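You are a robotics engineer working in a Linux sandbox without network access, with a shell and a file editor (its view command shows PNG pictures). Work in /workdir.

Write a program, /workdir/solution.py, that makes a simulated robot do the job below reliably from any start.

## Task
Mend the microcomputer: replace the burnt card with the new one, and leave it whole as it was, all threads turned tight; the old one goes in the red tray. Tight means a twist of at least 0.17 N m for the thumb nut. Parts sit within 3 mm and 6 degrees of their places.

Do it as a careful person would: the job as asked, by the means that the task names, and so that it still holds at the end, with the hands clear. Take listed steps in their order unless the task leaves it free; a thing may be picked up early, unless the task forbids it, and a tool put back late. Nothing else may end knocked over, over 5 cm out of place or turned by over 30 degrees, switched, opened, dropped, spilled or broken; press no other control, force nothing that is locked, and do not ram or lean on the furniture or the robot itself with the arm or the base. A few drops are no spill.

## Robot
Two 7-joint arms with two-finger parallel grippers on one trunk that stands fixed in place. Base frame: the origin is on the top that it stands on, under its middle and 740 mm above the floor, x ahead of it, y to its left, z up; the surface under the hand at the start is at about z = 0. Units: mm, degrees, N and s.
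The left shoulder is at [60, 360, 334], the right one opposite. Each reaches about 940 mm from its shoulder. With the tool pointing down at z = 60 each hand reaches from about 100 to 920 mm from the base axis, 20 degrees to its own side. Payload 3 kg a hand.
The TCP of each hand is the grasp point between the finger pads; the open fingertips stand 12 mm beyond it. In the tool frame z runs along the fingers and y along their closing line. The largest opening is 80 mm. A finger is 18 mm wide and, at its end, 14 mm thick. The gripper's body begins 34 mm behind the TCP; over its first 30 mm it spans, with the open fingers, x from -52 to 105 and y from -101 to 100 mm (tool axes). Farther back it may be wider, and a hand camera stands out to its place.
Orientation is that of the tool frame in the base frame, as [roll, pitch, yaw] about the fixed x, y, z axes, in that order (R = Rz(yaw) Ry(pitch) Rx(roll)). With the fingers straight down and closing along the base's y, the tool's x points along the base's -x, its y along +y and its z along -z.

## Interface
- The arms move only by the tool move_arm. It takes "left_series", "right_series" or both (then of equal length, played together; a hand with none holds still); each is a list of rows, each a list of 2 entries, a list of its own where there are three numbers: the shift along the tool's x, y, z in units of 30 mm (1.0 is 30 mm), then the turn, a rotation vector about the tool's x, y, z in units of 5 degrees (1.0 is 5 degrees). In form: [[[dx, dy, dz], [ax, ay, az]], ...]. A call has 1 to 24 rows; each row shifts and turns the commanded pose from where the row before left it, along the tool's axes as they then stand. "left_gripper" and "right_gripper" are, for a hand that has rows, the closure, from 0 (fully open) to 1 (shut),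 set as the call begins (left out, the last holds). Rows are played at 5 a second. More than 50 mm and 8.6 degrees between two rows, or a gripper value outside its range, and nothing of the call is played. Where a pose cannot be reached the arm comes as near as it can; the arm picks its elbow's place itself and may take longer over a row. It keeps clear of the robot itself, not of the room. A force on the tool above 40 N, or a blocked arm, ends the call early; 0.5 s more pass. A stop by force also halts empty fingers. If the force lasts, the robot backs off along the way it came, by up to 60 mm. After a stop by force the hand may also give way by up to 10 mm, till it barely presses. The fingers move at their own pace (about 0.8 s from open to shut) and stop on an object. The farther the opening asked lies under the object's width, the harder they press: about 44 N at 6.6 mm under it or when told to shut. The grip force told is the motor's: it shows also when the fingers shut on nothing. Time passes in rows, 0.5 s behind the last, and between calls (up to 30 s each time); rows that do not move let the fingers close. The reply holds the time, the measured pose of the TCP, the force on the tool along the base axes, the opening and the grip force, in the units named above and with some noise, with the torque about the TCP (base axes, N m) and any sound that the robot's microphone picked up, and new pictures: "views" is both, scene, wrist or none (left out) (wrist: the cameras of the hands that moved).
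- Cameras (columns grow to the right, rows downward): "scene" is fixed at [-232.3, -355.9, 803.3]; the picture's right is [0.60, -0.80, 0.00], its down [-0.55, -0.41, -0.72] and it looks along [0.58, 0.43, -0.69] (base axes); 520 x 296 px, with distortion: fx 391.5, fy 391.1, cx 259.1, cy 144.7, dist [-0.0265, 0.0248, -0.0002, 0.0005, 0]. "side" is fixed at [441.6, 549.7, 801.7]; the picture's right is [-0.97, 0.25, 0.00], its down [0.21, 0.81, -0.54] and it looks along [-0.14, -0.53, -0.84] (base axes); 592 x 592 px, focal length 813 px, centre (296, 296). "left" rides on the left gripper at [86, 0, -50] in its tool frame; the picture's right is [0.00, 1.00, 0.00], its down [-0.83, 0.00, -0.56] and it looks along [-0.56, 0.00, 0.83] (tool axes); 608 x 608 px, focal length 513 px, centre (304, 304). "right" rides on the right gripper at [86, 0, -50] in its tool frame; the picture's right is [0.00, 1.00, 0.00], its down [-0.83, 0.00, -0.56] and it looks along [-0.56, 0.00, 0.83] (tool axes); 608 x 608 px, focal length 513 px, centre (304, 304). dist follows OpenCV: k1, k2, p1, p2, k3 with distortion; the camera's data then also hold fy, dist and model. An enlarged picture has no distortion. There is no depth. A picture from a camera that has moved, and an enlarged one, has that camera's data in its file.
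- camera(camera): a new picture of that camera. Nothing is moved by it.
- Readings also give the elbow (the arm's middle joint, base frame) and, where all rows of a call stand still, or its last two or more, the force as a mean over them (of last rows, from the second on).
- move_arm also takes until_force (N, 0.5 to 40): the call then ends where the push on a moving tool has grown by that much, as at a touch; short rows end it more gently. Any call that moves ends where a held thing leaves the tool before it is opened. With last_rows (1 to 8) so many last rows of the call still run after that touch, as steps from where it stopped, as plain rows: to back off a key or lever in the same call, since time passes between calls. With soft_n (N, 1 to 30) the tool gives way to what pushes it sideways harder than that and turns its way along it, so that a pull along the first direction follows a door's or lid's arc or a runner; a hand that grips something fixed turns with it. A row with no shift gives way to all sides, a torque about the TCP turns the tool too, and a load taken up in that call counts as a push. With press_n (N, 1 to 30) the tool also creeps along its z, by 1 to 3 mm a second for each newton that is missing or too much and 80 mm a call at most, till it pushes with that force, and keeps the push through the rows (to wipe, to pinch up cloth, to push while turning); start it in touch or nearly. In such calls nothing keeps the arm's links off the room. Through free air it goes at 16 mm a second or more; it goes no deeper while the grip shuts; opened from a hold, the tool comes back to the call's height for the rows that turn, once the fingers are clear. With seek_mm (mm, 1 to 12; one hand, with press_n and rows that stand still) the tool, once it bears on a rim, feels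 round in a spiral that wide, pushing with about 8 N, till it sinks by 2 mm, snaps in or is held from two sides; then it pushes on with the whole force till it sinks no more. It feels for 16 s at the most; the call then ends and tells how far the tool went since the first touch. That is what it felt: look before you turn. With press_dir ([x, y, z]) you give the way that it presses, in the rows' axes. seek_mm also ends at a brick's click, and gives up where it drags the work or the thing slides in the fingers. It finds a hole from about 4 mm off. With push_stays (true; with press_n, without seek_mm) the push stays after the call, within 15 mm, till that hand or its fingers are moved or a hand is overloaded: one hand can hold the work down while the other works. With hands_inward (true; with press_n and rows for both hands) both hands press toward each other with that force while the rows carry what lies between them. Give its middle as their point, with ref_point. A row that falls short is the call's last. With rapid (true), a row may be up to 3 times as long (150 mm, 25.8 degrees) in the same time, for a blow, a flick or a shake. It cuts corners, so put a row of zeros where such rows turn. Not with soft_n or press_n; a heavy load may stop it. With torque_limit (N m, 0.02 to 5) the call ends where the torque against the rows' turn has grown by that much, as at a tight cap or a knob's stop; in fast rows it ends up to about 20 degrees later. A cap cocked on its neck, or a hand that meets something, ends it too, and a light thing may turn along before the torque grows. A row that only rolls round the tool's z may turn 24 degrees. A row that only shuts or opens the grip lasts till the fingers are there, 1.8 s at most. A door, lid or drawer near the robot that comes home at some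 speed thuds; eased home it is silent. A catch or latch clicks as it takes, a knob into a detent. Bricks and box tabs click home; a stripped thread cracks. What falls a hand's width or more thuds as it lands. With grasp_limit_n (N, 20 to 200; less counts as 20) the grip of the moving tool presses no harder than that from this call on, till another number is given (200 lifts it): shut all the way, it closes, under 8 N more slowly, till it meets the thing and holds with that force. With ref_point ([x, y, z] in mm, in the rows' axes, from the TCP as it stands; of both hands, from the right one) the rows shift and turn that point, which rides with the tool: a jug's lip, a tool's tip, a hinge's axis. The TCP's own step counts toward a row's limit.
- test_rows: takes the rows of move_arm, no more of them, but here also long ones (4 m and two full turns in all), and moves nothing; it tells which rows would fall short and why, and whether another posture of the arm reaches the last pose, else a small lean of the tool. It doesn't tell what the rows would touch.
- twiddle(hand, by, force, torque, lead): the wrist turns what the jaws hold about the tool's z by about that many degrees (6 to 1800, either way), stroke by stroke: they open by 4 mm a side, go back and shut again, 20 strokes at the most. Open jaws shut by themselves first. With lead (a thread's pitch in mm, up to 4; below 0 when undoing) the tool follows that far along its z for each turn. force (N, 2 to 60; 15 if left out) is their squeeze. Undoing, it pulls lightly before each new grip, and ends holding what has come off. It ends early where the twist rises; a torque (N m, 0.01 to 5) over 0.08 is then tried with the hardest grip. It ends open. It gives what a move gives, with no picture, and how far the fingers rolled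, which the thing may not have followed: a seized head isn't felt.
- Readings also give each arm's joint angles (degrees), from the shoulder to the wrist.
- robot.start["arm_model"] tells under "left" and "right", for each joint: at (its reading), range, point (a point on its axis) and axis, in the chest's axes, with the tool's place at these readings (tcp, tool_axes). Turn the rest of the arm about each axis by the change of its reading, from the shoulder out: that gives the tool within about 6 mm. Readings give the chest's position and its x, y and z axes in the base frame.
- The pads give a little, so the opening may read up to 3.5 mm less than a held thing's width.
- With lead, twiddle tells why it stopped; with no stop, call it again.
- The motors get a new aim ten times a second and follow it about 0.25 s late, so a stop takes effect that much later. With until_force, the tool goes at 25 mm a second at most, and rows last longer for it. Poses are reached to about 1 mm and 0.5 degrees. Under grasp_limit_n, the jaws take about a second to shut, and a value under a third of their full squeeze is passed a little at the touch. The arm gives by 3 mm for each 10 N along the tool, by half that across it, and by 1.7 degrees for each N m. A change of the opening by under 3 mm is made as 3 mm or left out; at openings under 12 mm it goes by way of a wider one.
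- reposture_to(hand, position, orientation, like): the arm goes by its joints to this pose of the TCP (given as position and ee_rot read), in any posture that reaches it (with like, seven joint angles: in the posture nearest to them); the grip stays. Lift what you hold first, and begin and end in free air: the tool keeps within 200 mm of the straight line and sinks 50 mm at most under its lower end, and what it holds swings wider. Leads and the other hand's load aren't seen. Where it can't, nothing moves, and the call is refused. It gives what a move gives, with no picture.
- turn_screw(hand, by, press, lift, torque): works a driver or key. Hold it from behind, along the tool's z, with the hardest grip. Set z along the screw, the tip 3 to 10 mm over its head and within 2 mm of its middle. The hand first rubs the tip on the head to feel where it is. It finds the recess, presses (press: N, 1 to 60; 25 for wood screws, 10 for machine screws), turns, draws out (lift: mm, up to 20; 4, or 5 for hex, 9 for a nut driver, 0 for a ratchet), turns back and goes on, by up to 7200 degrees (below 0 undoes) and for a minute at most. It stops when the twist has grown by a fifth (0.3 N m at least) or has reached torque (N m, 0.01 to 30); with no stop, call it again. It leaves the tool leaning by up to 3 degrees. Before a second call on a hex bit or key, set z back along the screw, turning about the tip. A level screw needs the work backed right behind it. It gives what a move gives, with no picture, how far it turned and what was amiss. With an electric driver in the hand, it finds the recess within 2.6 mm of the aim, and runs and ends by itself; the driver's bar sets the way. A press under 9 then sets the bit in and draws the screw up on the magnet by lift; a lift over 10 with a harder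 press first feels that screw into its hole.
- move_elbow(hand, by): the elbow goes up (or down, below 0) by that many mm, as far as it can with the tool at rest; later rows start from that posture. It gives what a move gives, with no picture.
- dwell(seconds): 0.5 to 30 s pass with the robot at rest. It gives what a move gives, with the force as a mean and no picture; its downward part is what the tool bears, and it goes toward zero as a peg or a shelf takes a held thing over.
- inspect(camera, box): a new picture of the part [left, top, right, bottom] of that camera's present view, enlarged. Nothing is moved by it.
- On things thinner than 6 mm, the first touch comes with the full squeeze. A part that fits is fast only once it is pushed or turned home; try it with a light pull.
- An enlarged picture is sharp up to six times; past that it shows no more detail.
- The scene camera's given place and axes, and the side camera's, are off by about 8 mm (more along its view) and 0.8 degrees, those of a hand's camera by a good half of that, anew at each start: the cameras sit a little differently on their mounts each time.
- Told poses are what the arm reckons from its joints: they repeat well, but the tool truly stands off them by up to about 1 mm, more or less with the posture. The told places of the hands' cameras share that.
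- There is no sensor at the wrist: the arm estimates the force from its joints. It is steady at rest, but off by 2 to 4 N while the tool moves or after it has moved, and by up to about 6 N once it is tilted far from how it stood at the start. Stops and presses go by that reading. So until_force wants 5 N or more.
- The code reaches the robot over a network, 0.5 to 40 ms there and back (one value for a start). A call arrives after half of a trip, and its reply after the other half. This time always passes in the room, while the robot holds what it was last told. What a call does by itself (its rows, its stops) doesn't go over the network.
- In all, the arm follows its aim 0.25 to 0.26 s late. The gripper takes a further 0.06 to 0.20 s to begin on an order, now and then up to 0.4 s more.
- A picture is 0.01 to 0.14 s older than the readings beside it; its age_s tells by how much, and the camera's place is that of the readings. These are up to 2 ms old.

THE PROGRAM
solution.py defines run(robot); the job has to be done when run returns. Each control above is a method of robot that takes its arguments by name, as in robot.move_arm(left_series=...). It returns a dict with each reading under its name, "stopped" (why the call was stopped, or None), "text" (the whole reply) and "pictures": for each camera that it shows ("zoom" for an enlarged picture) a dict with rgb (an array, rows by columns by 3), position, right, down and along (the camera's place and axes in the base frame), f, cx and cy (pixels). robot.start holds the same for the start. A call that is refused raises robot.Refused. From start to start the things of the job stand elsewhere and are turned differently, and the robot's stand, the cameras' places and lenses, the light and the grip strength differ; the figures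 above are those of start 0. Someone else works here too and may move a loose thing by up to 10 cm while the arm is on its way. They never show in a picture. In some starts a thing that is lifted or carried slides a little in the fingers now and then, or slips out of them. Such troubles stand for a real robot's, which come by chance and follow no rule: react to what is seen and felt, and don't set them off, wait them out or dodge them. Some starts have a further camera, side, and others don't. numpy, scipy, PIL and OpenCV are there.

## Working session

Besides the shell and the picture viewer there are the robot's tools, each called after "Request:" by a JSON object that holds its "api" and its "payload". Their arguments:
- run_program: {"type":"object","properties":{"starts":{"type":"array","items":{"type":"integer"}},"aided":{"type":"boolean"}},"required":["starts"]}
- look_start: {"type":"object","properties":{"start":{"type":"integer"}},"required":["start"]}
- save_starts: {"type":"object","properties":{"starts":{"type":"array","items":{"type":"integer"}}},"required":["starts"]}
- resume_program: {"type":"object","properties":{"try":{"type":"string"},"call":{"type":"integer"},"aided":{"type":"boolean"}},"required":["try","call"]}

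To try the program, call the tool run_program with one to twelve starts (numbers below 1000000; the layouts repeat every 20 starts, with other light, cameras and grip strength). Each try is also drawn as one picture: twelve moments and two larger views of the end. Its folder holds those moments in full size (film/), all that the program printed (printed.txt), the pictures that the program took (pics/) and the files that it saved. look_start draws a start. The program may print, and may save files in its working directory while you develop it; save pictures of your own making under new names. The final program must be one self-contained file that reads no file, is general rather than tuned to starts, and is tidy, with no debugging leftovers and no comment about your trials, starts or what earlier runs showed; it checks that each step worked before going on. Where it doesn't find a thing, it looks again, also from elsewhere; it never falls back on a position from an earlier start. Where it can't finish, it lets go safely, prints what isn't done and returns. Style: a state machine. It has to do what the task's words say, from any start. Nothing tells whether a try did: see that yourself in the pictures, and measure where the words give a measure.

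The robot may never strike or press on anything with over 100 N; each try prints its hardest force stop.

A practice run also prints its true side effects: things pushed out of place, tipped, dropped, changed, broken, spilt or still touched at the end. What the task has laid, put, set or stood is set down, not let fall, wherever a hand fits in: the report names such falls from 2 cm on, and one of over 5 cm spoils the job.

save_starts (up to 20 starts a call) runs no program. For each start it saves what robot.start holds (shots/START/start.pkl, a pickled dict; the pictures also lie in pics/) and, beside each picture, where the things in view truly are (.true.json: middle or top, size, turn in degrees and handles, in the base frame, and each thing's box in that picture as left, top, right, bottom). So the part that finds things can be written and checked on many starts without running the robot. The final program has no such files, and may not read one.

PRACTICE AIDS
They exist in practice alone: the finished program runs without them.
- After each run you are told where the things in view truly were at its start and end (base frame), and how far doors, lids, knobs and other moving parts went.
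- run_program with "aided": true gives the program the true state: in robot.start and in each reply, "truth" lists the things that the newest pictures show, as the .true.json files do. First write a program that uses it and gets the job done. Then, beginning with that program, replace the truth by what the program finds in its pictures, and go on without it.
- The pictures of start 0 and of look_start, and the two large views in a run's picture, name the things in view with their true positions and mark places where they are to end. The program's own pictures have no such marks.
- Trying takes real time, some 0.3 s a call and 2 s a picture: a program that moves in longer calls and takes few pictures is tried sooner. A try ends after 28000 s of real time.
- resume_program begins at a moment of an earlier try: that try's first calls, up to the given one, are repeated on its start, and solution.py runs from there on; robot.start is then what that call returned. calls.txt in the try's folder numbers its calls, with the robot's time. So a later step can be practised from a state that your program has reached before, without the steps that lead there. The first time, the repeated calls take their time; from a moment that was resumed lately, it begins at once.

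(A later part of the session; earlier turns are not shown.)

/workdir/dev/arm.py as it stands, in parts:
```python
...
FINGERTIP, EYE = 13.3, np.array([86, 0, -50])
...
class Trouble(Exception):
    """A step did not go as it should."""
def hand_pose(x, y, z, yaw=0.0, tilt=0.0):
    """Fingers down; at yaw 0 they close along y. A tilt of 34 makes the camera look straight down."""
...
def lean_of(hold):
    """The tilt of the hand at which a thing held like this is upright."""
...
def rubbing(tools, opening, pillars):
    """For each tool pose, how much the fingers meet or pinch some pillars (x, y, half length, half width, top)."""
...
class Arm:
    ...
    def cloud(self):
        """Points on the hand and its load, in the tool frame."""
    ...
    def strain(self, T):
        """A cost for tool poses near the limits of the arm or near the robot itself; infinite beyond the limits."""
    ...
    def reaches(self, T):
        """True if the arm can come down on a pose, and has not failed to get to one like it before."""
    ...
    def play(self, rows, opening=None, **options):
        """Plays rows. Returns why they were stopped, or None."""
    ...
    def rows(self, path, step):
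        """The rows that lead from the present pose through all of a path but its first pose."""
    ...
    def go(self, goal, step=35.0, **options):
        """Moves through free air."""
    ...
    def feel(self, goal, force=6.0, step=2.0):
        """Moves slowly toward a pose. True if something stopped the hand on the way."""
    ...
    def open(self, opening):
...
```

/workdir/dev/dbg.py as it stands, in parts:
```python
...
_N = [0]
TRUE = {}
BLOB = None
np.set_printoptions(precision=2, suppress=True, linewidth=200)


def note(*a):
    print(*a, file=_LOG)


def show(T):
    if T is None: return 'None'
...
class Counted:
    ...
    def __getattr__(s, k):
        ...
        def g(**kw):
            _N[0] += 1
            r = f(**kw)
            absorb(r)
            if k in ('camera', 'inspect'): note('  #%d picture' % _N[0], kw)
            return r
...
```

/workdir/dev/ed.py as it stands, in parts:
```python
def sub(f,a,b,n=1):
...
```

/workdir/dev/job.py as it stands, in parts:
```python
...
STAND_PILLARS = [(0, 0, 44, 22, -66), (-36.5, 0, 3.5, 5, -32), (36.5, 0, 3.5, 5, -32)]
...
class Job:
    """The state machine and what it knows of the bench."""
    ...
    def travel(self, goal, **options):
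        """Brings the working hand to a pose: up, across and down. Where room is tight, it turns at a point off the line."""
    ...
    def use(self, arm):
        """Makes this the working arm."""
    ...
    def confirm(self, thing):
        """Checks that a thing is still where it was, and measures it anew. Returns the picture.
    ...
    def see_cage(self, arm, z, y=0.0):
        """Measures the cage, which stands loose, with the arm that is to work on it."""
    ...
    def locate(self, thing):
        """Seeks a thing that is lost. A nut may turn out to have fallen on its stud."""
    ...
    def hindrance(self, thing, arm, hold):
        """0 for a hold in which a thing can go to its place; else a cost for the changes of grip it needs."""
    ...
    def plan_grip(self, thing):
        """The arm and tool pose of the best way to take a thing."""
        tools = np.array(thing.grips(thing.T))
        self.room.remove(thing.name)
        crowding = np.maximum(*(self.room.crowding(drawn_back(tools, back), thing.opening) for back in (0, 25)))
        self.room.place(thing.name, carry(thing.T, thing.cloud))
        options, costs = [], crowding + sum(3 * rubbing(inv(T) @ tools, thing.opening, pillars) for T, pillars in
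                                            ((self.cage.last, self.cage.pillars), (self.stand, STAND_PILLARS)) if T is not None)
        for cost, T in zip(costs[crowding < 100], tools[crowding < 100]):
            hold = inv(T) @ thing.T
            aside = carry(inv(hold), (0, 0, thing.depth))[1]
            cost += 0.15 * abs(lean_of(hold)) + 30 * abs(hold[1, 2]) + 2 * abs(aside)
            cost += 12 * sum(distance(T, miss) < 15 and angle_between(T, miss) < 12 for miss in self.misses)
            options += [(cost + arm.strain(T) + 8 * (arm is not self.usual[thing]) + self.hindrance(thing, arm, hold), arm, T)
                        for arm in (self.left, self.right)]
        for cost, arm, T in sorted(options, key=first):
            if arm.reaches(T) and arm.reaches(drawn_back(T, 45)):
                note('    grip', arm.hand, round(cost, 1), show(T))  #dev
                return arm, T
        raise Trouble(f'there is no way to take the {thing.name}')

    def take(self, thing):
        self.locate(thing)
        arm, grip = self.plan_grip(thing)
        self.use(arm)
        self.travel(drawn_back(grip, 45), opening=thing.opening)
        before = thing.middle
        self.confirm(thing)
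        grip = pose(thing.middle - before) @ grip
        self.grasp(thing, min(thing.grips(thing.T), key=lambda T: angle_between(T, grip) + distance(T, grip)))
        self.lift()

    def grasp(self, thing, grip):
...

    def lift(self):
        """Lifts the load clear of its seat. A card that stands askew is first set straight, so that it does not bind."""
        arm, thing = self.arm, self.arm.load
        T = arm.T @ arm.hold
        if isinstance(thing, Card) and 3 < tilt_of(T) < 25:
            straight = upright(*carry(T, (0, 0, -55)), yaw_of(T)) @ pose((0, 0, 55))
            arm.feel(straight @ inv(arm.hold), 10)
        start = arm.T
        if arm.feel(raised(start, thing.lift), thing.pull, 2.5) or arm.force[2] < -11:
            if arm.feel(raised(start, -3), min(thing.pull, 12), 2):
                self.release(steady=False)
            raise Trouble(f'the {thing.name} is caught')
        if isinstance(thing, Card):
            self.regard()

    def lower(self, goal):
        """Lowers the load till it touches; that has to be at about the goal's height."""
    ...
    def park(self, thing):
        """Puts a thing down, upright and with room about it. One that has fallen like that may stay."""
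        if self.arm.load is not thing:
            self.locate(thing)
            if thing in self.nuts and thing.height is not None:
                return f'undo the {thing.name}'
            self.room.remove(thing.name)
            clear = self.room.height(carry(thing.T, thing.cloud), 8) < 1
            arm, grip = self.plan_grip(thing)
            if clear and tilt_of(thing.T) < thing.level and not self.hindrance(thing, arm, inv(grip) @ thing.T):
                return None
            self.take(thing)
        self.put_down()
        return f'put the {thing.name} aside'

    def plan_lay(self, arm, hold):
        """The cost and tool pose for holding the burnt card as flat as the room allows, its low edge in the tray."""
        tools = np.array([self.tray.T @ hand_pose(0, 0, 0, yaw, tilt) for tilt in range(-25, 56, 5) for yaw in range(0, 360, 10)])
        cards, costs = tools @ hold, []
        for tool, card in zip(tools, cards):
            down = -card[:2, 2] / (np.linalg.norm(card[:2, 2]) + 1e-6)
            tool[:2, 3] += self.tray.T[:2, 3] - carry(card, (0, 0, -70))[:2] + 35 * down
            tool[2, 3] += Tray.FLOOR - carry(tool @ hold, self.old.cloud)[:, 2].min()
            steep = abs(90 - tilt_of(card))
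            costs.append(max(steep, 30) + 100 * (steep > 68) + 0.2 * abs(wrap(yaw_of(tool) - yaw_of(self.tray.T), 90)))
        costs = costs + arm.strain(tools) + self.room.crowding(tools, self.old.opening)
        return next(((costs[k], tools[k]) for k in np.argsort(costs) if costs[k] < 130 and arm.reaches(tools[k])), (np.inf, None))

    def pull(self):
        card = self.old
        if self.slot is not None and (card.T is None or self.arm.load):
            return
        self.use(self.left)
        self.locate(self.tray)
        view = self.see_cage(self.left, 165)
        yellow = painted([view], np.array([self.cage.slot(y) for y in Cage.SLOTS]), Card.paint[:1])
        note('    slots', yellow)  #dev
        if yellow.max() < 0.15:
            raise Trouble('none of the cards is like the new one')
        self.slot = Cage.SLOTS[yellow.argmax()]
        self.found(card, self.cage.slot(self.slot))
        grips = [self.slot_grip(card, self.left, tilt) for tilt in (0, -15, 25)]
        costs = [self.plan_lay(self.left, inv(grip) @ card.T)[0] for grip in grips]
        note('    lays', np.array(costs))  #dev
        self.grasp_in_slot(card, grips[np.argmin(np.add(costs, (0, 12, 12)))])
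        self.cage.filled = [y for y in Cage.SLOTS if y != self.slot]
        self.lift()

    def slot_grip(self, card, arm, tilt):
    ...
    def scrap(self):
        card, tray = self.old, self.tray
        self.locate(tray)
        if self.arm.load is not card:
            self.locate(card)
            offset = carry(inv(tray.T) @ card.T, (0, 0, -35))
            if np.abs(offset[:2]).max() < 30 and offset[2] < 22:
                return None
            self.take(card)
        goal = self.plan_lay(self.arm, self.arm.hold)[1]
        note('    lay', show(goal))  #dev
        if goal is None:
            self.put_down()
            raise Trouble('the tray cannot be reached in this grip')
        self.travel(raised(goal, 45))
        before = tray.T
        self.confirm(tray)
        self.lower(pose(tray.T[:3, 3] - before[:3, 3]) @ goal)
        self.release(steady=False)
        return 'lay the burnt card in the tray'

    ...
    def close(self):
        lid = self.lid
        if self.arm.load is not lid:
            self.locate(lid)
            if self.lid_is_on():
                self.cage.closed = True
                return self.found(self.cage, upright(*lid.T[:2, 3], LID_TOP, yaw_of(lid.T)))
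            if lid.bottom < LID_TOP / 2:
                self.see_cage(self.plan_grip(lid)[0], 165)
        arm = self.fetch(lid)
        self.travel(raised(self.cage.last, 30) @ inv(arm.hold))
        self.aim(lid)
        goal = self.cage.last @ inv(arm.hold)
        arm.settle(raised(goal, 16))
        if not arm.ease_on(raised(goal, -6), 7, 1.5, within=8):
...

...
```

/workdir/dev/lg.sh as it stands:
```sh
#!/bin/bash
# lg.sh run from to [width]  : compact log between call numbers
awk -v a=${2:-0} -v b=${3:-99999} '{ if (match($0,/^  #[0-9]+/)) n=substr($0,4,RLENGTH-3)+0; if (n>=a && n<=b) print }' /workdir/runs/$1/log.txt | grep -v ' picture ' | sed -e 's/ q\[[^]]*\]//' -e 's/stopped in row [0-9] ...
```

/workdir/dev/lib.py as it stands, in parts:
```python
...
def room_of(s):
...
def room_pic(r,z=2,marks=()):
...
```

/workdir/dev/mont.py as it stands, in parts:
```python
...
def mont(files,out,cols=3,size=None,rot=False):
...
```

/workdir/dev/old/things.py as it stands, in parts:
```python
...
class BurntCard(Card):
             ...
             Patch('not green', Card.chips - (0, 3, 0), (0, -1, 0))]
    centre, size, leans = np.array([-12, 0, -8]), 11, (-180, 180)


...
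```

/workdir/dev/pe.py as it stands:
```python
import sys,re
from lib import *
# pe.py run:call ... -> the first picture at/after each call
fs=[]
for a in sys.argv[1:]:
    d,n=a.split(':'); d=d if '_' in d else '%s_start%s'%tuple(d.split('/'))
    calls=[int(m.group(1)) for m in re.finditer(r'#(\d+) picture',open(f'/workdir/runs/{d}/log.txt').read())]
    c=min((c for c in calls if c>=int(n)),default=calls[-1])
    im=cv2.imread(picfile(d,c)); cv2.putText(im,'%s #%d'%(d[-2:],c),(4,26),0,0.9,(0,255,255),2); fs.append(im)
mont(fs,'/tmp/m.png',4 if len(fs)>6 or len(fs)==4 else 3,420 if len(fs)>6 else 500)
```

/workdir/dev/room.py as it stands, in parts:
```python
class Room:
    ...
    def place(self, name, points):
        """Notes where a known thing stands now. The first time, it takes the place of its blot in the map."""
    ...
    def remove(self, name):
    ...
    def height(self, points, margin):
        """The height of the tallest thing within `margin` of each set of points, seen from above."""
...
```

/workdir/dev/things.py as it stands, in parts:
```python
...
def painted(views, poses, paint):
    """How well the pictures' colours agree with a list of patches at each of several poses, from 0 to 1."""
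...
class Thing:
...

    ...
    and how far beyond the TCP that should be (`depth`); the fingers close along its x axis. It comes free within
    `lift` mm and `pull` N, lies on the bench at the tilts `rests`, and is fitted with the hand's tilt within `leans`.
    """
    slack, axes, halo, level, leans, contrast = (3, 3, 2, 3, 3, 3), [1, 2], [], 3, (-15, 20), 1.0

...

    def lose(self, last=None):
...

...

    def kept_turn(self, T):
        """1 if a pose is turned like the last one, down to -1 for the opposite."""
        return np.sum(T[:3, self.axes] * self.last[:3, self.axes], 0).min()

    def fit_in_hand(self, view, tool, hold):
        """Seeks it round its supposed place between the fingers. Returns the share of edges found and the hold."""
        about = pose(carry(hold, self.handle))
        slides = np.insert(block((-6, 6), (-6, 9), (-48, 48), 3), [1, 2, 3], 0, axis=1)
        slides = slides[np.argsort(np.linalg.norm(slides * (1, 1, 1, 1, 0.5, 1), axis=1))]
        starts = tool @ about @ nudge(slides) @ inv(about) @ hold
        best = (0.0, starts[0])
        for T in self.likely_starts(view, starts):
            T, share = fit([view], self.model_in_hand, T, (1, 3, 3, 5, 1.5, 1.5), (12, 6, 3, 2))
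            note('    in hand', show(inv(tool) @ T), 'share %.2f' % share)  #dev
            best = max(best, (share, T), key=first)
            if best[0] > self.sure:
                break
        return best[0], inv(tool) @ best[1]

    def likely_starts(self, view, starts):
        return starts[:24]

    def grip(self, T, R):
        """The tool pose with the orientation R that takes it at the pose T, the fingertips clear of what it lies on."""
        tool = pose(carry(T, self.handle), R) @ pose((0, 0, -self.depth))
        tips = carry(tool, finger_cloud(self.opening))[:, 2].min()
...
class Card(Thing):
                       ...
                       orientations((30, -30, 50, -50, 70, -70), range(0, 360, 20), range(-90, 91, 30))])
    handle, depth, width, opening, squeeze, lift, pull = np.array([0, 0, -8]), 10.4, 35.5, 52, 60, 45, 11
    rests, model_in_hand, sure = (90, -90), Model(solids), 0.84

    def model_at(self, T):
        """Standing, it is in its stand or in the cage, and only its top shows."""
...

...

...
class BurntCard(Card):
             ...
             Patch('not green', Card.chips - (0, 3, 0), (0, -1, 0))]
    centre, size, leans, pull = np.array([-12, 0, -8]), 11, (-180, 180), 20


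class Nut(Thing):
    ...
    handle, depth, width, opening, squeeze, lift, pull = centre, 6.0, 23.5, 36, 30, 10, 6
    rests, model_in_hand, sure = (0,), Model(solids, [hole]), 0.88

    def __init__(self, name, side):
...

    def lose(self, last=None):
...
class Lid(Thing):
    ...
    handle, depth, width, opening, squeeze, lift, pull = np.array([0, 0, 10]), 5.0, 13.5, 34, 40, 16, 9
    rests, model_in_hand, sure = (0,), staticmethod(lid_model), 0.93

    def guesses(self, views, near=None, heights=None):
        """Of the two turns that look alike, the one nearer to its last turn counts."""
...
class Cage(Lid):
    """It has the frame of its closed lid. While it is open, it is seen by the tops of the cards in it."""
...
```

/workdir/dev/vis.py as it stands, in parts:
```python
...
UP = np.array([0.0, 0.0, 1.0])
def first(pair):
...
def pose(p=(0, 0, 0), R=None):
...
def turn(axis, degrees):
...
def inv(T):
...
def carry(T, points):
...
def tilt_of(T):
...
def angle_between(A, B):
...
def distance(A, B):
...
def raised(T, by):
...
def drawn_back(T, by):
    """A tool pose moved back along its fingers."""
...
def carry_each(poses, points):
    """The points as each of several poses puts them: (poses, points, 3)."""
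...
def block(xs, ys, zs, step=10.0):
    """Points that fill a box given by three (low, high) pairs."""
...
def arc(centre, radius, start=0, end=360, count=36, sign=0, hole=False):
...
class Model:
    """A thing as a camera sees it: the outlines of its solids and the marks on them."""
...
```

```bash
cd /workdir/dev; ./py <<'EOF'
from ed import sub
# flip check
sub('things.py','''    def likely_starts(self, view, starts):
        return [starts[0], *starts[np.argsort''','''    def kept_turn(self, T):
        """A card that fell and still stands will hardly have turned its back."""
        kept = super().kept_turn(T)
        return 5 * kept if kept < 0 and max(tilt_of(T), tilt_of(self.last)) < 30 else kept

    def fit_in_hand(self, view, tool, hold):
        """In the hand, it shows plainly which side has the chips."""
        holds = np.array([hold, hold @ pose(R=turn('z', 180))])
        supposed, turned = painted([view], tool @ holds, self.paint)
        return super().fit_in_hand(view, tool, holds[int(turned > max(1.8 * supposed, 0.6))])

    def laid_flat(self, T):
        """The pose it would have if it fell over where it leans."""
        down = np.copysign(1, T[2, 1]) * UP
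        x = np.cross(down, T[:3, 2])
        x /= np.linalg.norm(x) + 1e-9
        middle = carry(T, (0, 0, -35)) * (1, 1, 0) + 4 * UP
        return pose(middle, np.column_stack([x, down, np.cross(x, down)])) @ pose((0, 0, 35))

    def likely_starts(self, view, starts):
        return [starts[0], *starts[np.argsort''')
sub('things.py','''    rests, model_in_hand, sure = (90, -90), Model(solids), 0.84
''','''    rests, model_in_hand, sure = (90, -90), Model(solids), 0.84
    pads = np.array([(0, 0, -8), (0, 0, -35), (-18, 0, -35), (18, 0, -35), (0, 0, -52)])
''')
sub('things.py','''    def likely_starts(self, view, starts):
        return starts[:24]
''','''    def likely_starts(self, view, starts):
        return starts[:24]

    def laid_flat(self, T):
        return T
''')
sub('things.py','''    rests, model_in_hand, sure = (0,), Model(solids, [hole]), 0.88
''','''    rests, model_in_hand, sure, pads = (0,), Model(solids, [hole]), 0.88, centre[None]
''')
sub('things.py','''    rests, model_in_hand, sure = (0,), staticmethod(lid_model), 0.93
''','''    rests, model_in_hand, sure = (0,), staticmethod(lid_model), 0.93
    pads = np.array([(0, 0, 20), (-28, 0, 0), (28, 0, 0), (0, -48, 0), (0, 48, 0)])
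''')
sub('things.py','''    `lift` mm and `pull` N, lies on the bench at the tilts `rests`, and is fitted with the hand's tilt within `leans`.
''','''    `lift` mm and `pull` N, lies on the bench at the tilts `rests`, and is fitted with the hand's tilt within `leans`.
    It can be drawn along the bench by pressing on one of its `pads`.
''')
# job
sub('job.py','''        """The arm and tool pose of the best way to take a thing."""
        tools = np.array(thing.grips(thing.T))
        self.room.remove(thing.name)
''','''        """The arm and tool pose of the best way to take a thing; None for both if there is none."""
        tools = np.reshape(thing.grips(thing.T), (-1, 4, 4))
        self.room.remove(thing.name)
''')
sub('job.py','''        options, costs = [], crowding + sum(3 * rubbing(inv(T) @ tools, thing.opening, pillars) for T, pillars in
                                            ((self.cage.last, self.cage.pillars), (self.stand, STAND_PILLARS)) if T is not None)
        for cost, T in zip(costs[crowding < 100], tools[crowding < 100]):
            hold = inv(T) @ thing.T
            aside = carry(inv(hold), (0, 0, thing.depth))[1]
            cost += 0.15 * abs(lean_of(hold)) + 30 * abs(hold[1, 2]) + 2 * abs(aside)
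            cost += 12 * sum(distance(T, miss) < 15 and angle_between(T, miss) < 12 for miss in self.misses)
''','''        tools, costs, options = tools[crowding < 100], crowding[crowding < 100], []
        for T, pillars in ((self.cage.last, self.cage.pillars), (self.stand, STAND_PILLARS)):
            costs = costs + (0 if T is None else 3 * rubbing(inv(T) @ tools, thing.opening, pillars))
        for cost, T in zip(costs, tools):
            hold = inv(T) @ thing.T
            aside = carry(inv(hold), (0, 0, thing.depth))[1]
            cost += 0.15 * abs(lean_of(hold)) + 30 * abs(hold[1, 2]) + 2 * abs(aside) + 12 * self.missed(T, 15, 12)
''')
sub('job.py','''        raise Trouble(f'there is no way to take the {thing.name}')

    def take(self, thing):
        self.locate(thing)
        arm, grip = self.plan_grip(thing)
        self.use(arm)
''','''        return None, None

    def missed(self, T, shift, angle):
        """How often the hand has failed at a pose about like this one."""
        return sum(distance(T, miss) < shift and angle_between(T, miss) < angle for miss in self.misses)

    def plan_drag(self, thing):
        """The arm and the first and last tool pose for drawing a thing along the bench to where it can be gripped."""
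        room, flat = self.room, thing.laid_flat(thing.T)
        room.remove(thing.name)
        shifts = np.array([pose(p) for far in (25, 45, 70, 100, 140) for p in arc((0, 0, 0), far, count=16).points])
        sweeps = pose() + np.linspace(0.2, 1, 5)[:, None, None, None] * (shifts - pose())
        grips, pads = np.array(thing.grips(flat))[::3], carry(thing.T, thing.pads)
        ends = (shifts[:, None] @ grips).reshape(-1, 4, 4)
        ease = room.crowding(ends, thing.opening) + np.minimum(self.left.strain(ends), self.right.strain(ends))
        under = carry_each(sweeps.reshape(-1, 4, 4), carry(flat, thing.cloud))[:, :, None]
        bumps = (room.height(under, 8) > 1).mean(1).reshape(len(sweeps), -1)
        costs = ease.reshape(len(shifts), -1).min(1) + 150 * bumps.mean(0) + 300 * bumps[-1]
        costs += np.linalg.norm(shifts[:, :3, 3], axis=1) / 20
        tools = np.array([drawn_back(hand_pose(*pad + (4 + abs(tilt) / 6) * UP, yaw, tilt), FINGERTIP)
                          for pad in pads for yaw in range(0, 360, 15) for tilt in (0, -20, 20, 35)])
        fixed = np.degrees(np.arccos(-tools[:, 2, 2].clip(-1, 1))) / 8 + [6 * self.missed(T, 12, 180) for T in tools]
        options = []
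        for k in np.argsort(costs)[:12]:
            crowding = np.max([room.crowding(sweep @ tools, 0) for sweep in (pose(), *sweeps[:, k])], 0)
            for arm in (self.left, self.right):
                total = costs[k] + fixed + crowding + arm.strain(tools) + arm.strain(shifts[k] @ tools) + 3 * (arm is not self.arm)
                options += [(total[j], arm, tools[j], shifts[k] @ tools[j]) for j in np.argsort(total)[:6] if crowding[j] < 100]
        room.place(thing.name, carry(thing.T, thing.cloud))
        for cost, arm, start, end in sorted(options, key=first):
            if arm.reaches(start) and arm.reaches(end):
                note('    drag', arm.hand, round(cost, 1), show(start), show(end))  #dev
                return arm, start, end
        raise Trouble(f'there is no way to take the {thing.name}')

    def drag(self, thing):
        """Presses the shut fingertips on a thing and draws it out into the open."""
        arm, start, end = self.plan_drag(thing)
        self.use(arm)
        self.travel(raised(start, 45), opening=0)
        self.misses.append(start)
        thing.lose()
        if not arm.feel(raised(start, 8), 7, 5) and not arm.feel(raised(start, -12), 5, 1.2):
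            raise Trouble(f'the fingers missed the {thing.name}')
        shift = (end - start)[:3, 3]
        arm.play(arm.rows([arm.T, pose(shift) @ arm.T], 2.5), press_n=5, press_dir=(-arm.T[2, :3]).tolist())
        thing.lose(pose(shift) @ thing.laid_flat(thing.last))
        arm.go(raised(arm.T, 45), 15)

    def in_cage(self, thing):
        return np.all(np.abs(carry(inv(self.cage.last) @ thing.T, thing.cloud.mean(0))[:2]) < (44, 78))

    def take(self, thing):
        """Grips and lifts a thing. If the hand has no room, or has missed it twice, it is drawn elsewhere first."""
        for _ in range(3):
            self.locate(thing)
            arm, grip = self.plan_grip(thing)
            if self.in_cage(thing) or (arm and self.missed(grip, 20, 180) < 2):
                break
            self.drag(thing)
        if arm is None or thing.T is None:
            raise Trouble(f'there is no way to take the {thing.name}')
        self.use(arm)
''')
sub('job.py','''        self.grasp(thing, min(thing.grips(thing.T), key=lambda T: angle_between(T, grip) + distance(T, grip)))
''','''        self.grasp(thing, min(thing.grips(thing.T), key=lambda T: angle_between(T, grip) + distance(T, grip), default=grip))
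''')
sub('job.py','''            if clear and tilt_of(thing.T) < thing.level and not self.hindrance(thing, arm, inv(grip) @ thing.T):
''','''            if clear and arm and tilt_of(thing.T) < thing.level and not self.hindrance(thing, arm, inv(grip) @ thing.T):
''')
sub('job.py','''                self.see_cage(self.plan_grip(lid)[0], 165)
''','''                self.see_cage(self.plan_grip(lid)[0] or self.arm, 165)
''')
sub('job.py','''        if arm.feel(raised(start, thing.lift), thing.pull, 2.5) or arm.force[2] < -11:
            if arm.feel(raised(start, -3), min(thing.pull, 12), 2):
''','''        if arm.feel(raised(start, thing.lift), pull or thing.pull, 2.5) or arm.force[2] < -11:
            self.misses.append(start)
            if arm.feel(raised(start, -3), 11, 2):
''')
sub('job.py','''    def lift(self):
''','''    def lift(self, pull=None):
''')
sub('job.py','''        self.cage.filled = [y for y in Cage.SLOTS if y != self.slot]
        self.lift()
''','''        self.cage.filled = [y for y in Cage.SLOTS if y != self.slot]
        self.lift(pull=20)
''')
sub('things.py','''    centre, size, leans, pull = np.array([-12, 0, -8]), 11, (-180, 180), 20
''','''    centre, size, leans = np.array([-12, 0, -8]), 11, (-180, 180)
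''')
sub('things.py','''np.array([0, 0, -8]), 10.4, 35.5, 52, 60, 45, 11''','''np.array([0, 0, -8]), 10.4, 35.5, 50, 60, 45, 9''')
sub('job.py','''        costs = costs + arm.strain(tools) + self.room.crowding(tools, self.old.opening)
        return next(((costs[k], tools[k]) for k in np.argsort(costs) if costs[k] < 130 and arm.reaches(tools[k])), (np.inf, None))
''','''        costs = costs + arm.strain(tools) + self.room.crowding(tools, self.old.opening) + [25 * self.missed(T, 25, 20) for T in tools]
        return next(((costs[k], tools[k]) for k in np.argsort(costs) if costs[k] < 125 and arm.reaches(tools[k])), (np.inf, None))
''')
sub('job.py','''        self.confirm(tray)
        self.lower(''','''        self.confirm(tray)
        self.misses.append(goal)
        self.lower(''')
# dev: cap and dedupe
sub('dbg.py','''            _N[0] += 1
            r = f(**kw)
''','''            _N[0] += 1
            if _N[0] > LIMIT[0]: raise RuntimeError('call limit')
            r = f(**kw)
''')
sub('dbg.py','''BLOB = None
''','''BLOB = None
LIMIT = [1200]
_SAID = Counter()


def print(*a, _p=print):
    _SAID[a] += 1
    if _SAID[a] < 3 and sum(min(v, 2) for v in _SAID.values()) < 14 or str(a[0]).startswith(('The', 'Not', 'CRASH')): _p(*a)
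''')
EOF
grep -n "self.misses" job.py; cat ed.py
./py <<'EOF'
class R(FakeRobot): Refused=Exception
def note(*a): print(*a)
def job_at(d,n):
    s=st(d,n); job=Job(R()); 
    job.__dict__.update(s['job']); job.arm=getattr(job,s['arm']); job.room=room_of(s)
    th={t.name:t for t in (job.cage,job.lid,job.tray,job.old,job.new,*job.nuts)}
    for k,t in th.items(): t.__dict__.update(s['things'][k])
    for h,a in s['arms'].items():
        getattr(job,h).__dict__.update(a); getattr(job,h).load=th.get(a['load'])
    return job
ims=[]
for d,n,k in (('73',600,'new'),('74',300,'old'),('74',900,'new'),('75',900,'old'),('76',900,'old'),('77',400,'old'),('79',900,'old'),('82',900,'old'),('89',900,'old')):
    job=job_at('019_start'+d,n); c=getattr(job,k); c.T=c.last; job.misses=[]
    t=time.time(); print(d,show(c.T),job.in_cage(c)); job.plan_grip(c); t1=time.time()
    try: arm,a,b=job.plan_drag(c)
    except Trouble as e: print(e); a=b=c.T
    print('   t %.1f %.1f'%(t1-t,time.time()-t1))
    im=room_pic(job.room,4,[a[:3,3],b[:3,3]]); f=lambda x,y:(int((349-(y+620)/4+.5)*4),int((189-(x+60)/4+.5)*4))
    cv2.arrowedLine(im,f(*a[:2,3]),f(*b[:2,3]),(0,0,0),2)
    for p in carry(a,block((-20,20),(-101,101),(-34,-34),20)): cv2.circle(im,f(*p[:2]),2,(255,0,255),-1)
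    u,v=f(*a[:2,3]); im=cv2.copyMakeBorder(im,200,200,200,200,0)[v:v+400,u:u+400].copy(); cv2.putText(im,d,(4,26),0,0.9,(0,0,0),2); ims.append(im)
mont(ims,'/tmp/m.png',5,320)
EOF
```

```text
17:        self.misses, self.doubts, self.looked_from = [], [], []
321:        return sum(distance(T, miss) < shift and angle_between(T, miss) < angle for miss in self.misses)
357:        self.misses.append(start)
396:            self.misses.append(grip)
415:            self.misses.append(start)
636:        self.misses.append(goal)
def sub(f,a,b,n=1):
    s=open(f).read(); assert s.count(a)>=1,(f,a); assert n==0 or s.count(a)==n,(f,a,s.count(a)); open(f,'w').write(s.replace(a,b))
73 [304.90 122.43 34.41 | 60.34 -0.05 1.35] False
   t 0.1 0.5
74 [286.59 -135.93 3.60 | 90.34 -0.20 90.00] False
   t 0.1 0.5
74 [174.05 66.67 75.97 | 24.85 -12.19 41.90] False
   t 0.1 0.5
75 [59.79 -42.23 5.01 | 107.25 0.09 -98.88] False
there is no way to take the burnt card
   t 0.1 0.4
76 [372.67 -39.28 3.38 | 90.83 -0.29 -8.28] False
   t 0.1 0.5
77 [264.56 -105.28 3.28 | 91.23 0.15 57.17] False
   t 0.1 0.5
79 [124.95 48.75 4.80 | 90.02 -1.54 -3.78] False
there is no way to take the burnt card
   t 0.1 0.5
82 [115.10 39.96 5.15 | 89.81 -1.41 73.61] False
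there is no way to take the burnt card
   t 0.1 0.4
89 [242.44 -151.43 5.22 | -86.05 -1.29 63.35] False
there is no way to take the burnt card
   t 0.1 0.5
```

View /tmp/m.png

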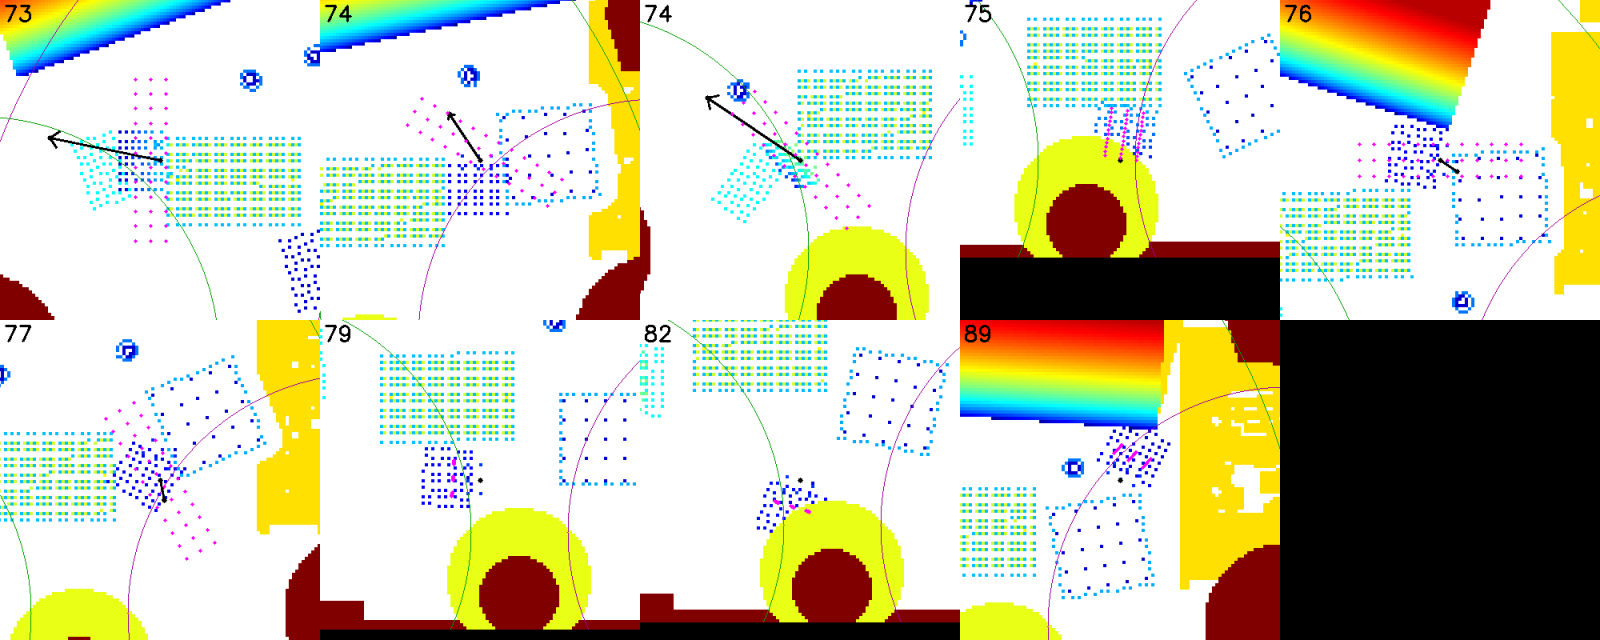

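```bash
cd /workdir/dev; python pe.py 019/82:184 019/75:247 019/79:185 019/73:247 019/74:183 019/74:478 019/76:211 019/89:253
```

```text
(no output)
```

View /tmp/m.png

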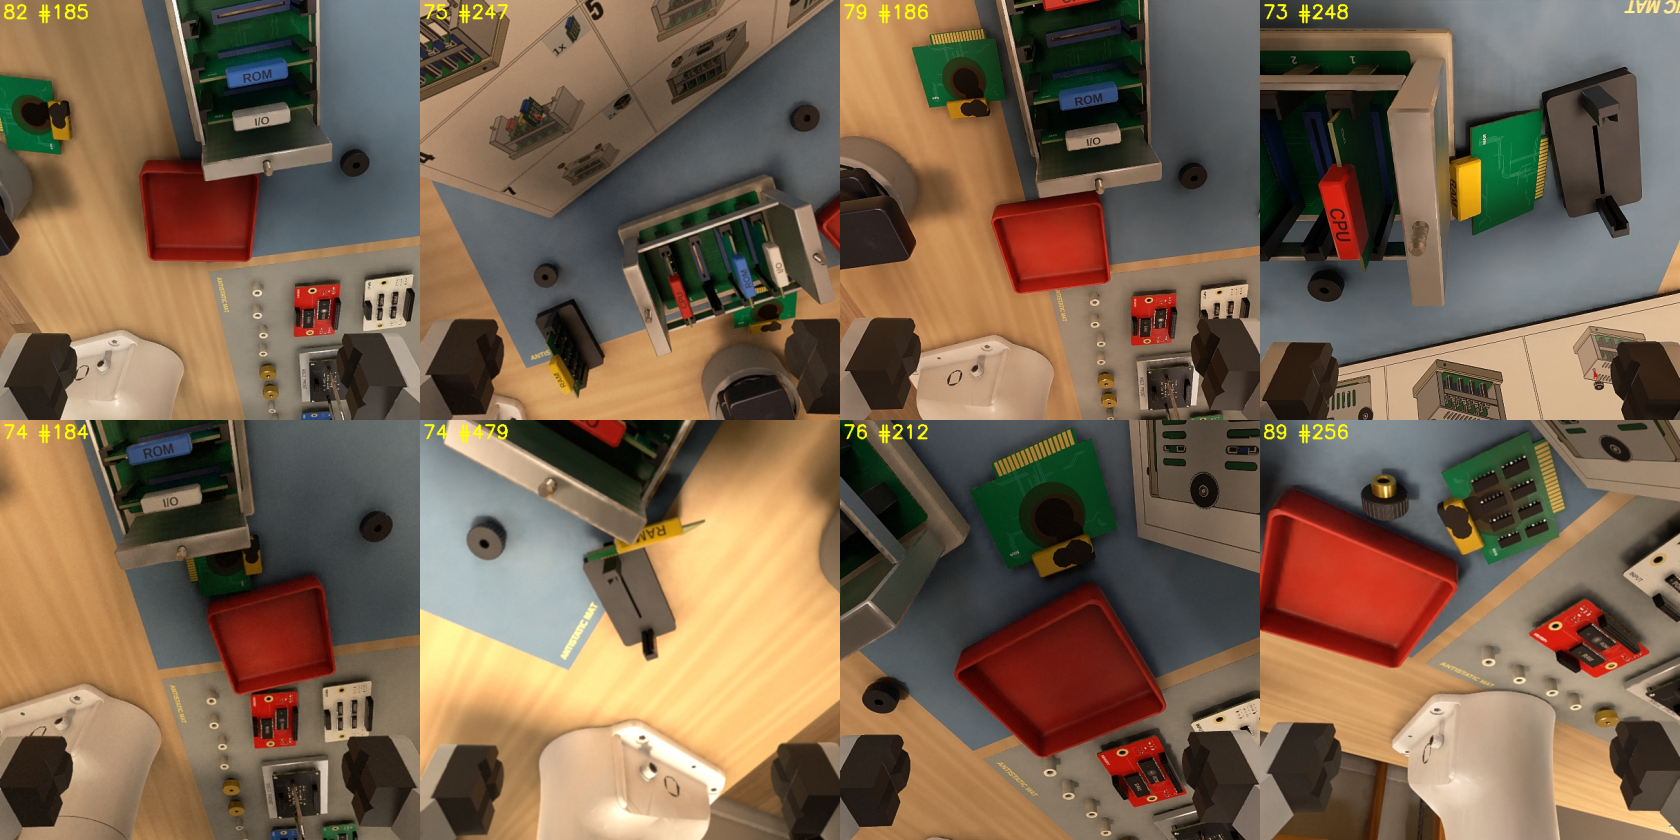

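```bash
cd /workdir/dev; ./lq.sh 019_start73 250 275 170 | grep -v examine; echo; ./lq.sh 019_start74 186 206 170| grep -v examine; echo;  ./lq.sh 019_start77 229 248 170| grep -v examine
```

```text
TRUE new card [303.3 151.9  18.8] err [ 0.3 -0.1 -1.2] yaw 1.0/-89.0 tilt 56.8/57
grip right 180.8 [303.58 131.85 48.56 | -179.94 -33.22 -89.06]
#251 t470.0 R travel<take<fetch p[302.6 156.4 150.5] y91.0 F[2.1, 1.5, -2.4] T-0.27 w51.9 
#252 t471.3 R go<travel<take p[303.8 157.1 85.3] y91.0 F[0.8, 1.8, -1.4] T0.02 w51.9 
TRUE new card [303.4 151.4  19.2] err [ 0.4 -0.6 -0.8] yaw 1.1/-89.0 tilt 56.8/57
#254 t472.3 R go<grasp<take p[302.2 150.3 78.5] y90.9 F[1.1, 0.2, -2.4] T0.01 w51.9 
#255 t474.0 R feel<grasp<take p[304.6 134.7 53.4] y90.9 F[0.6, 1.9, 1.0] T0.17 w51.9 
#256 t475.5 R feel<grasp<take p[303.7 134.2 52.2] y91.0 F[1.0, 1.4, -1.2] T-0.01 w51.9 TOUCH
#257 t476.2 R go<grasp<take p[304.9 134.5 54.3] y91.0 F[1.2, 1.1, -1.2] T-0.02 w51.9 
TROUBLE put the new card in its slot the fingers missed the new card
#258 t478.6 R feel<back_off p[304.7 134.7 99.4] y91.1 F[0.6, -0.2, -1.7] T0.0 w51.9 
STATE put the new card in its slot call 258
#259 t479.5 R go<rise<travel p[304.0 135.2 149.9] y91.1 F[1.5, 0.8, -0.6] T-0.12 w51.9 
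#260 t483.1 R travel<views_of<locate p[307.8 128.5 184.6] y180.2 F[-1.2, 0.9, 0.1] T-0.13 w79.6 
#262 t488.0 R travel<views_of<locate p[300.9 129.2 184.2] y-0.2 F[-0.7, 0.4, 0.4] T0.09 w79.6 
TRUE new card [303.4 152.1  18.8] err [ 0.4  0.1 -0.2] yaw 1.0/-89.0 tilt 57.4/57
grip right 193.5 [303.81 131.70 48.38 | -180 -32.64 -88.97]
#264 t495.4 R travel<take<fetch p[303.3 156.0 150.1] y91.3 F[0.2, 2.6, -1.4] T0.01 w51.9 
#265 t496.7 R go<travel<take p[303.3 156.1 86.5] y91.1 F[1.3, 1.0, -0.9] T-0.12 w51.9 
TRUE new card [303.4 151.8  19. ] err [ 0.4 -0.2 -0. ] yaw 1.0/-89.0 tilt 57.1/57
#267 t497.7 R go<grasp<take p[303.7 150.1 77.6] y90.6 F[0.7, 1.5, -1.5] T-0.13 w51.9 
#268 t499.4 R feel<grasp<take p[303.7 134.9 53.8] y91.2 F[1.0, 0.8, -1.1] T-0.09 w51.9 
#269 t501.0 R feel<grasp<take p[303.8 134.3 51.2] y90.9 F[1.9, 2.2, 0.0] T-0.05 w51.9 TOUCH
#270 t501.8 R go<grasp<take p[303.7 134.2 53.1] y91.0 F[2.1, 0.8, -0.8] T-0.12 w51.9 
TROUBLE put the new card in its slot the fingers missed the new card
#271 t504.1 R feel<back_off p[303.8 135.1 98.7] y91.0 F[1.0, 0.4, -0.4] T-0.16 w51.9 
STATE put the new card in its slot call 271
#272 t505.1 R go<rise<travel p[303.6 134.5 149.7] y91.0 F[0.3, 0.3, -0.7] T0.01 w51.9 
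#273 t508.6 R travel<views_of<locate p[307.9 129.9 183.7] y180.0 F[1.0, 0.7, -0.4] T-0.06 w79.6 
#275 t513.5 R travel<views_of<locate p[300.6 129.3 183.9] y-0.2 F[-0.1, 0.1, 0.2] T0.12 w79.6 

TRUE burnt card [ 251.5 -135.1    6.1] err [-0.5 -0.1  1.1] yaw 90.6/180.0 tilt 88.7/90
grip left 78.5 [283.27 -134.66 19.40 | -178.66 -43.73 179.70]
#187 t353.3 L travel<take<scrap p[306.8 -128.5 150.2] y-19.1 F[0.8, 0.9, 0.5] T-0.02 w52.0 
#188 t354.5 L travel<take<scrap p[314.2 -133.9 150.0] y1.2 F[0.5, -0.8, 1.2] T-0.24 w52.0 
#189 t356.0 L go<travel<take p[314.0 -134.1 51.5] y0.2 F[1.2, -0.1, -0.2] T-0.05 w52.0 
TRUE burnt card [ 251.4 -135.4    3.5] err [-0.6 -0.4 -1.5] yaw 90.1/180.0 tilt 89.6/90
#191 t357.1 L go<grasp<take p[308.7 -135.6 41.3] y0.3 F[1.4, -2.1, 0.6] T-0.19 w52.0 
#192 t358.3 L feel<grasp<take p[307.4 -136.6 40.6] y0.3 F[0.0, -1.2, 4.9] T-0.17 w52.0 TOUCH
#193 t359.1 L go<grasp<take p[307.8 -135.9 41.0] y0.2 F[-0.9, -1.2, 1.8] T-0.21 w52.0 
TROUBLE lay the burnt card in the tray the fingers missed the burnt card
#194 t361.4 L feel<back_off p[307.8 -135.9 86.4] y0.3 F[0.5, -2.0, 0.0] T-0.47 w52.0 
STATE lay the burnt card in the tray call 194
#195 t362.4 L go<rise<travel p[307.8 -135.2 150.0] y0.4 F[1.7, -1.0, 0.3] T-0.27 w52.0 
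#196 t366.6 L travel<views_of<locate p[279.8 -143.9 154.1] y-100.1 F[1.6, -1.1, -1.1] T0.05 w80.0 
#198 t369.4 L travel<views_of<locate p[274.9 -146.2 152.6] y-19.8 F[-0.7, -3.3, -1.2] T0.11 w80.0 
TRUE burnt card [ 252.1 -136.     4.2] err [ 0.1 -1.  -0.8] yaw 90.2/180.0 tilt 90.7/90
grip left 84.2 [286.41 -135.93 14.53 | 179.94 5.74 0.14]
#200 t378.5 L travel<take<scrap p[291.0 -136.4 150.0] y-180.0 F[0.3, -0.6, -1.2] T-0.03 w52.0 
#201 t380.0 L go<travel<take p[291.3 -136.3 59.6] y-179.8 F[-0.4, -1.4, -0.4] T0.05 w52.0 
TRUE burnt card [ 252.2 -136.1    4.2] err [ 0.2 -1.1 -0.8] yaw 90.0/180.0 tilt 90.4/90
#203 t381.1 L go<grasp<take p[290.2 -136.0 49.8] y-179.8 F[-0.5, -1.8, -0.2] T0.16 w52.0 
#204 t382.6 L feel<grasp<take p[288.5 -136.4 38.9] y-180.4 F[-1.2, -4.0, 1.6] T0.0 w52.0 TOUCH
#205 t383.3 L go<grasp<take p[289.0 -136.2 39.9] y-180.3 F[0.3, -3.8, -0.3] T-0.03 w52.0 
TROUBLE lay the burnt card in the tray the fingers missed the burnt card
#206 t385.9 L feel<back_off p[289.2 -136.2 85.7] y-180.3 F[-0.5, -2.0, -0.1] T-0.23 w52.0 
STATE lay the burnt card in the tray call 206

TRUE burnt card [236.  -86.2   4.7] err [-1.  -0.2 -0.3] yaw 59.0/150.0 tilt 89.4/90
grip left 84.5 [265.15 -103.85 15.69 | -179.69 4.38 -31.01]
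#230 t419.7 L travel<take<scrap p[268.4 -105.6 149.6] y-210.9 F[-1.2, 0.6, 0.9] T-0.27 w52.1 
#231 t421.2 L go<travel<take p[268.4 -106.2 60.8] y-210.8 F[-1.9, -0.1, 1.7] T-0.18 w52.1 
#233 t422.3 L go<grasp<take p[267.3 -105.0 50.0] y-211.2 F[-1.2, -1.4, 1.1] T-0.05 w52.1 
#234 t423.8 L feel<grasp<take p[265.8 -105.4 38.3] y-211.2 F[-1.2, 0.3, 3.2] T-0.12 w52.1 TOUCH
#235 t424.5 L go<grasp<take p[265.9 -105.1 39.6] y-211.2 F[-1.2, 0.0, 1.6] T-0.15 w52.1 
TROUBLE lay the burnt card in the tray the fingers missed the burnt card
#236 t426.8 L feel<back_off p[265.9 -104.9 85.0] y-211.2 F[-2.1, 1.3, 1.8] T-0.38 w52.1 
STATE lay the burnt card in the tray call 236
#237 t427.8 L go<rise<travel p[265.8 -105.1 149.9] y-211.2 F[-1.7, 0.4, -0.2] T-0.37 w52.1 
#238 t430.7 L travel<views_of<locate p[255.2 -107.7 155.4] y-119.8 F[-1.9, 1.6, 0.4] T-0.09 w79.9 
#240 t433.2 L travel<views_of<locate p[255.8 -111.9 154.1] y-200.4 F[-1.2, 0.1, 1.1] T-0.18 w79.9 
TRUE burnt card [235.8 -86.2   4.3] err [-1.2 -0.2 -0.7] yaw 59.1/150.0 tilt 89.9/90
grip left 86.7 [265.13 -103.93 16.80 | 179.47 -19.92 149.24]
#242 t441.8 L travel<take<scrap p[278.6 -112.0 150.2] y-30.5 F[-2.9, 1.9, 1.2] T-0.2 w52.1 
#243 t443.3 L go<travel<take p[278.0 -112.8 58.5] y-30.8 F[-0.7, 0.9, 1.4] T-0.18 w52.1 
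TRUE burnt card [236.2 -86.5   3.8] err [-0.8 -0.5 -1.2] yaw 58.8/150.0 tilt 90.5/90
#245 t444.4 L go<grasp<take p[275.6 -110.3 48.8] y-31.3 F[-0.6, 1.8, 0.5] T-0.04 w52.1 
#246 t445.8 L feel<grasp<take p[272.0 -107.4 36.7] y-31.3 F[-0.8, 0.9, 2.6] T-0.12 w52.1 TOUCH
#247 t446.5 L go<grasp<take p[272.4 -108.4 38.9] y-31.3 F[-1.2, 1.3, 1.0] T-0.12 w52.1 
TROUBLE lay the burnt card in the tray the fingers missed the burnt card
#248 t449.1 L feel<back_off p[272.3 -108.1 83.6] y-31.3 F[-2.5, 0.1, -0.1] T-0.28 w52.1 
STATE lay the burnt card in the tray call 248
```

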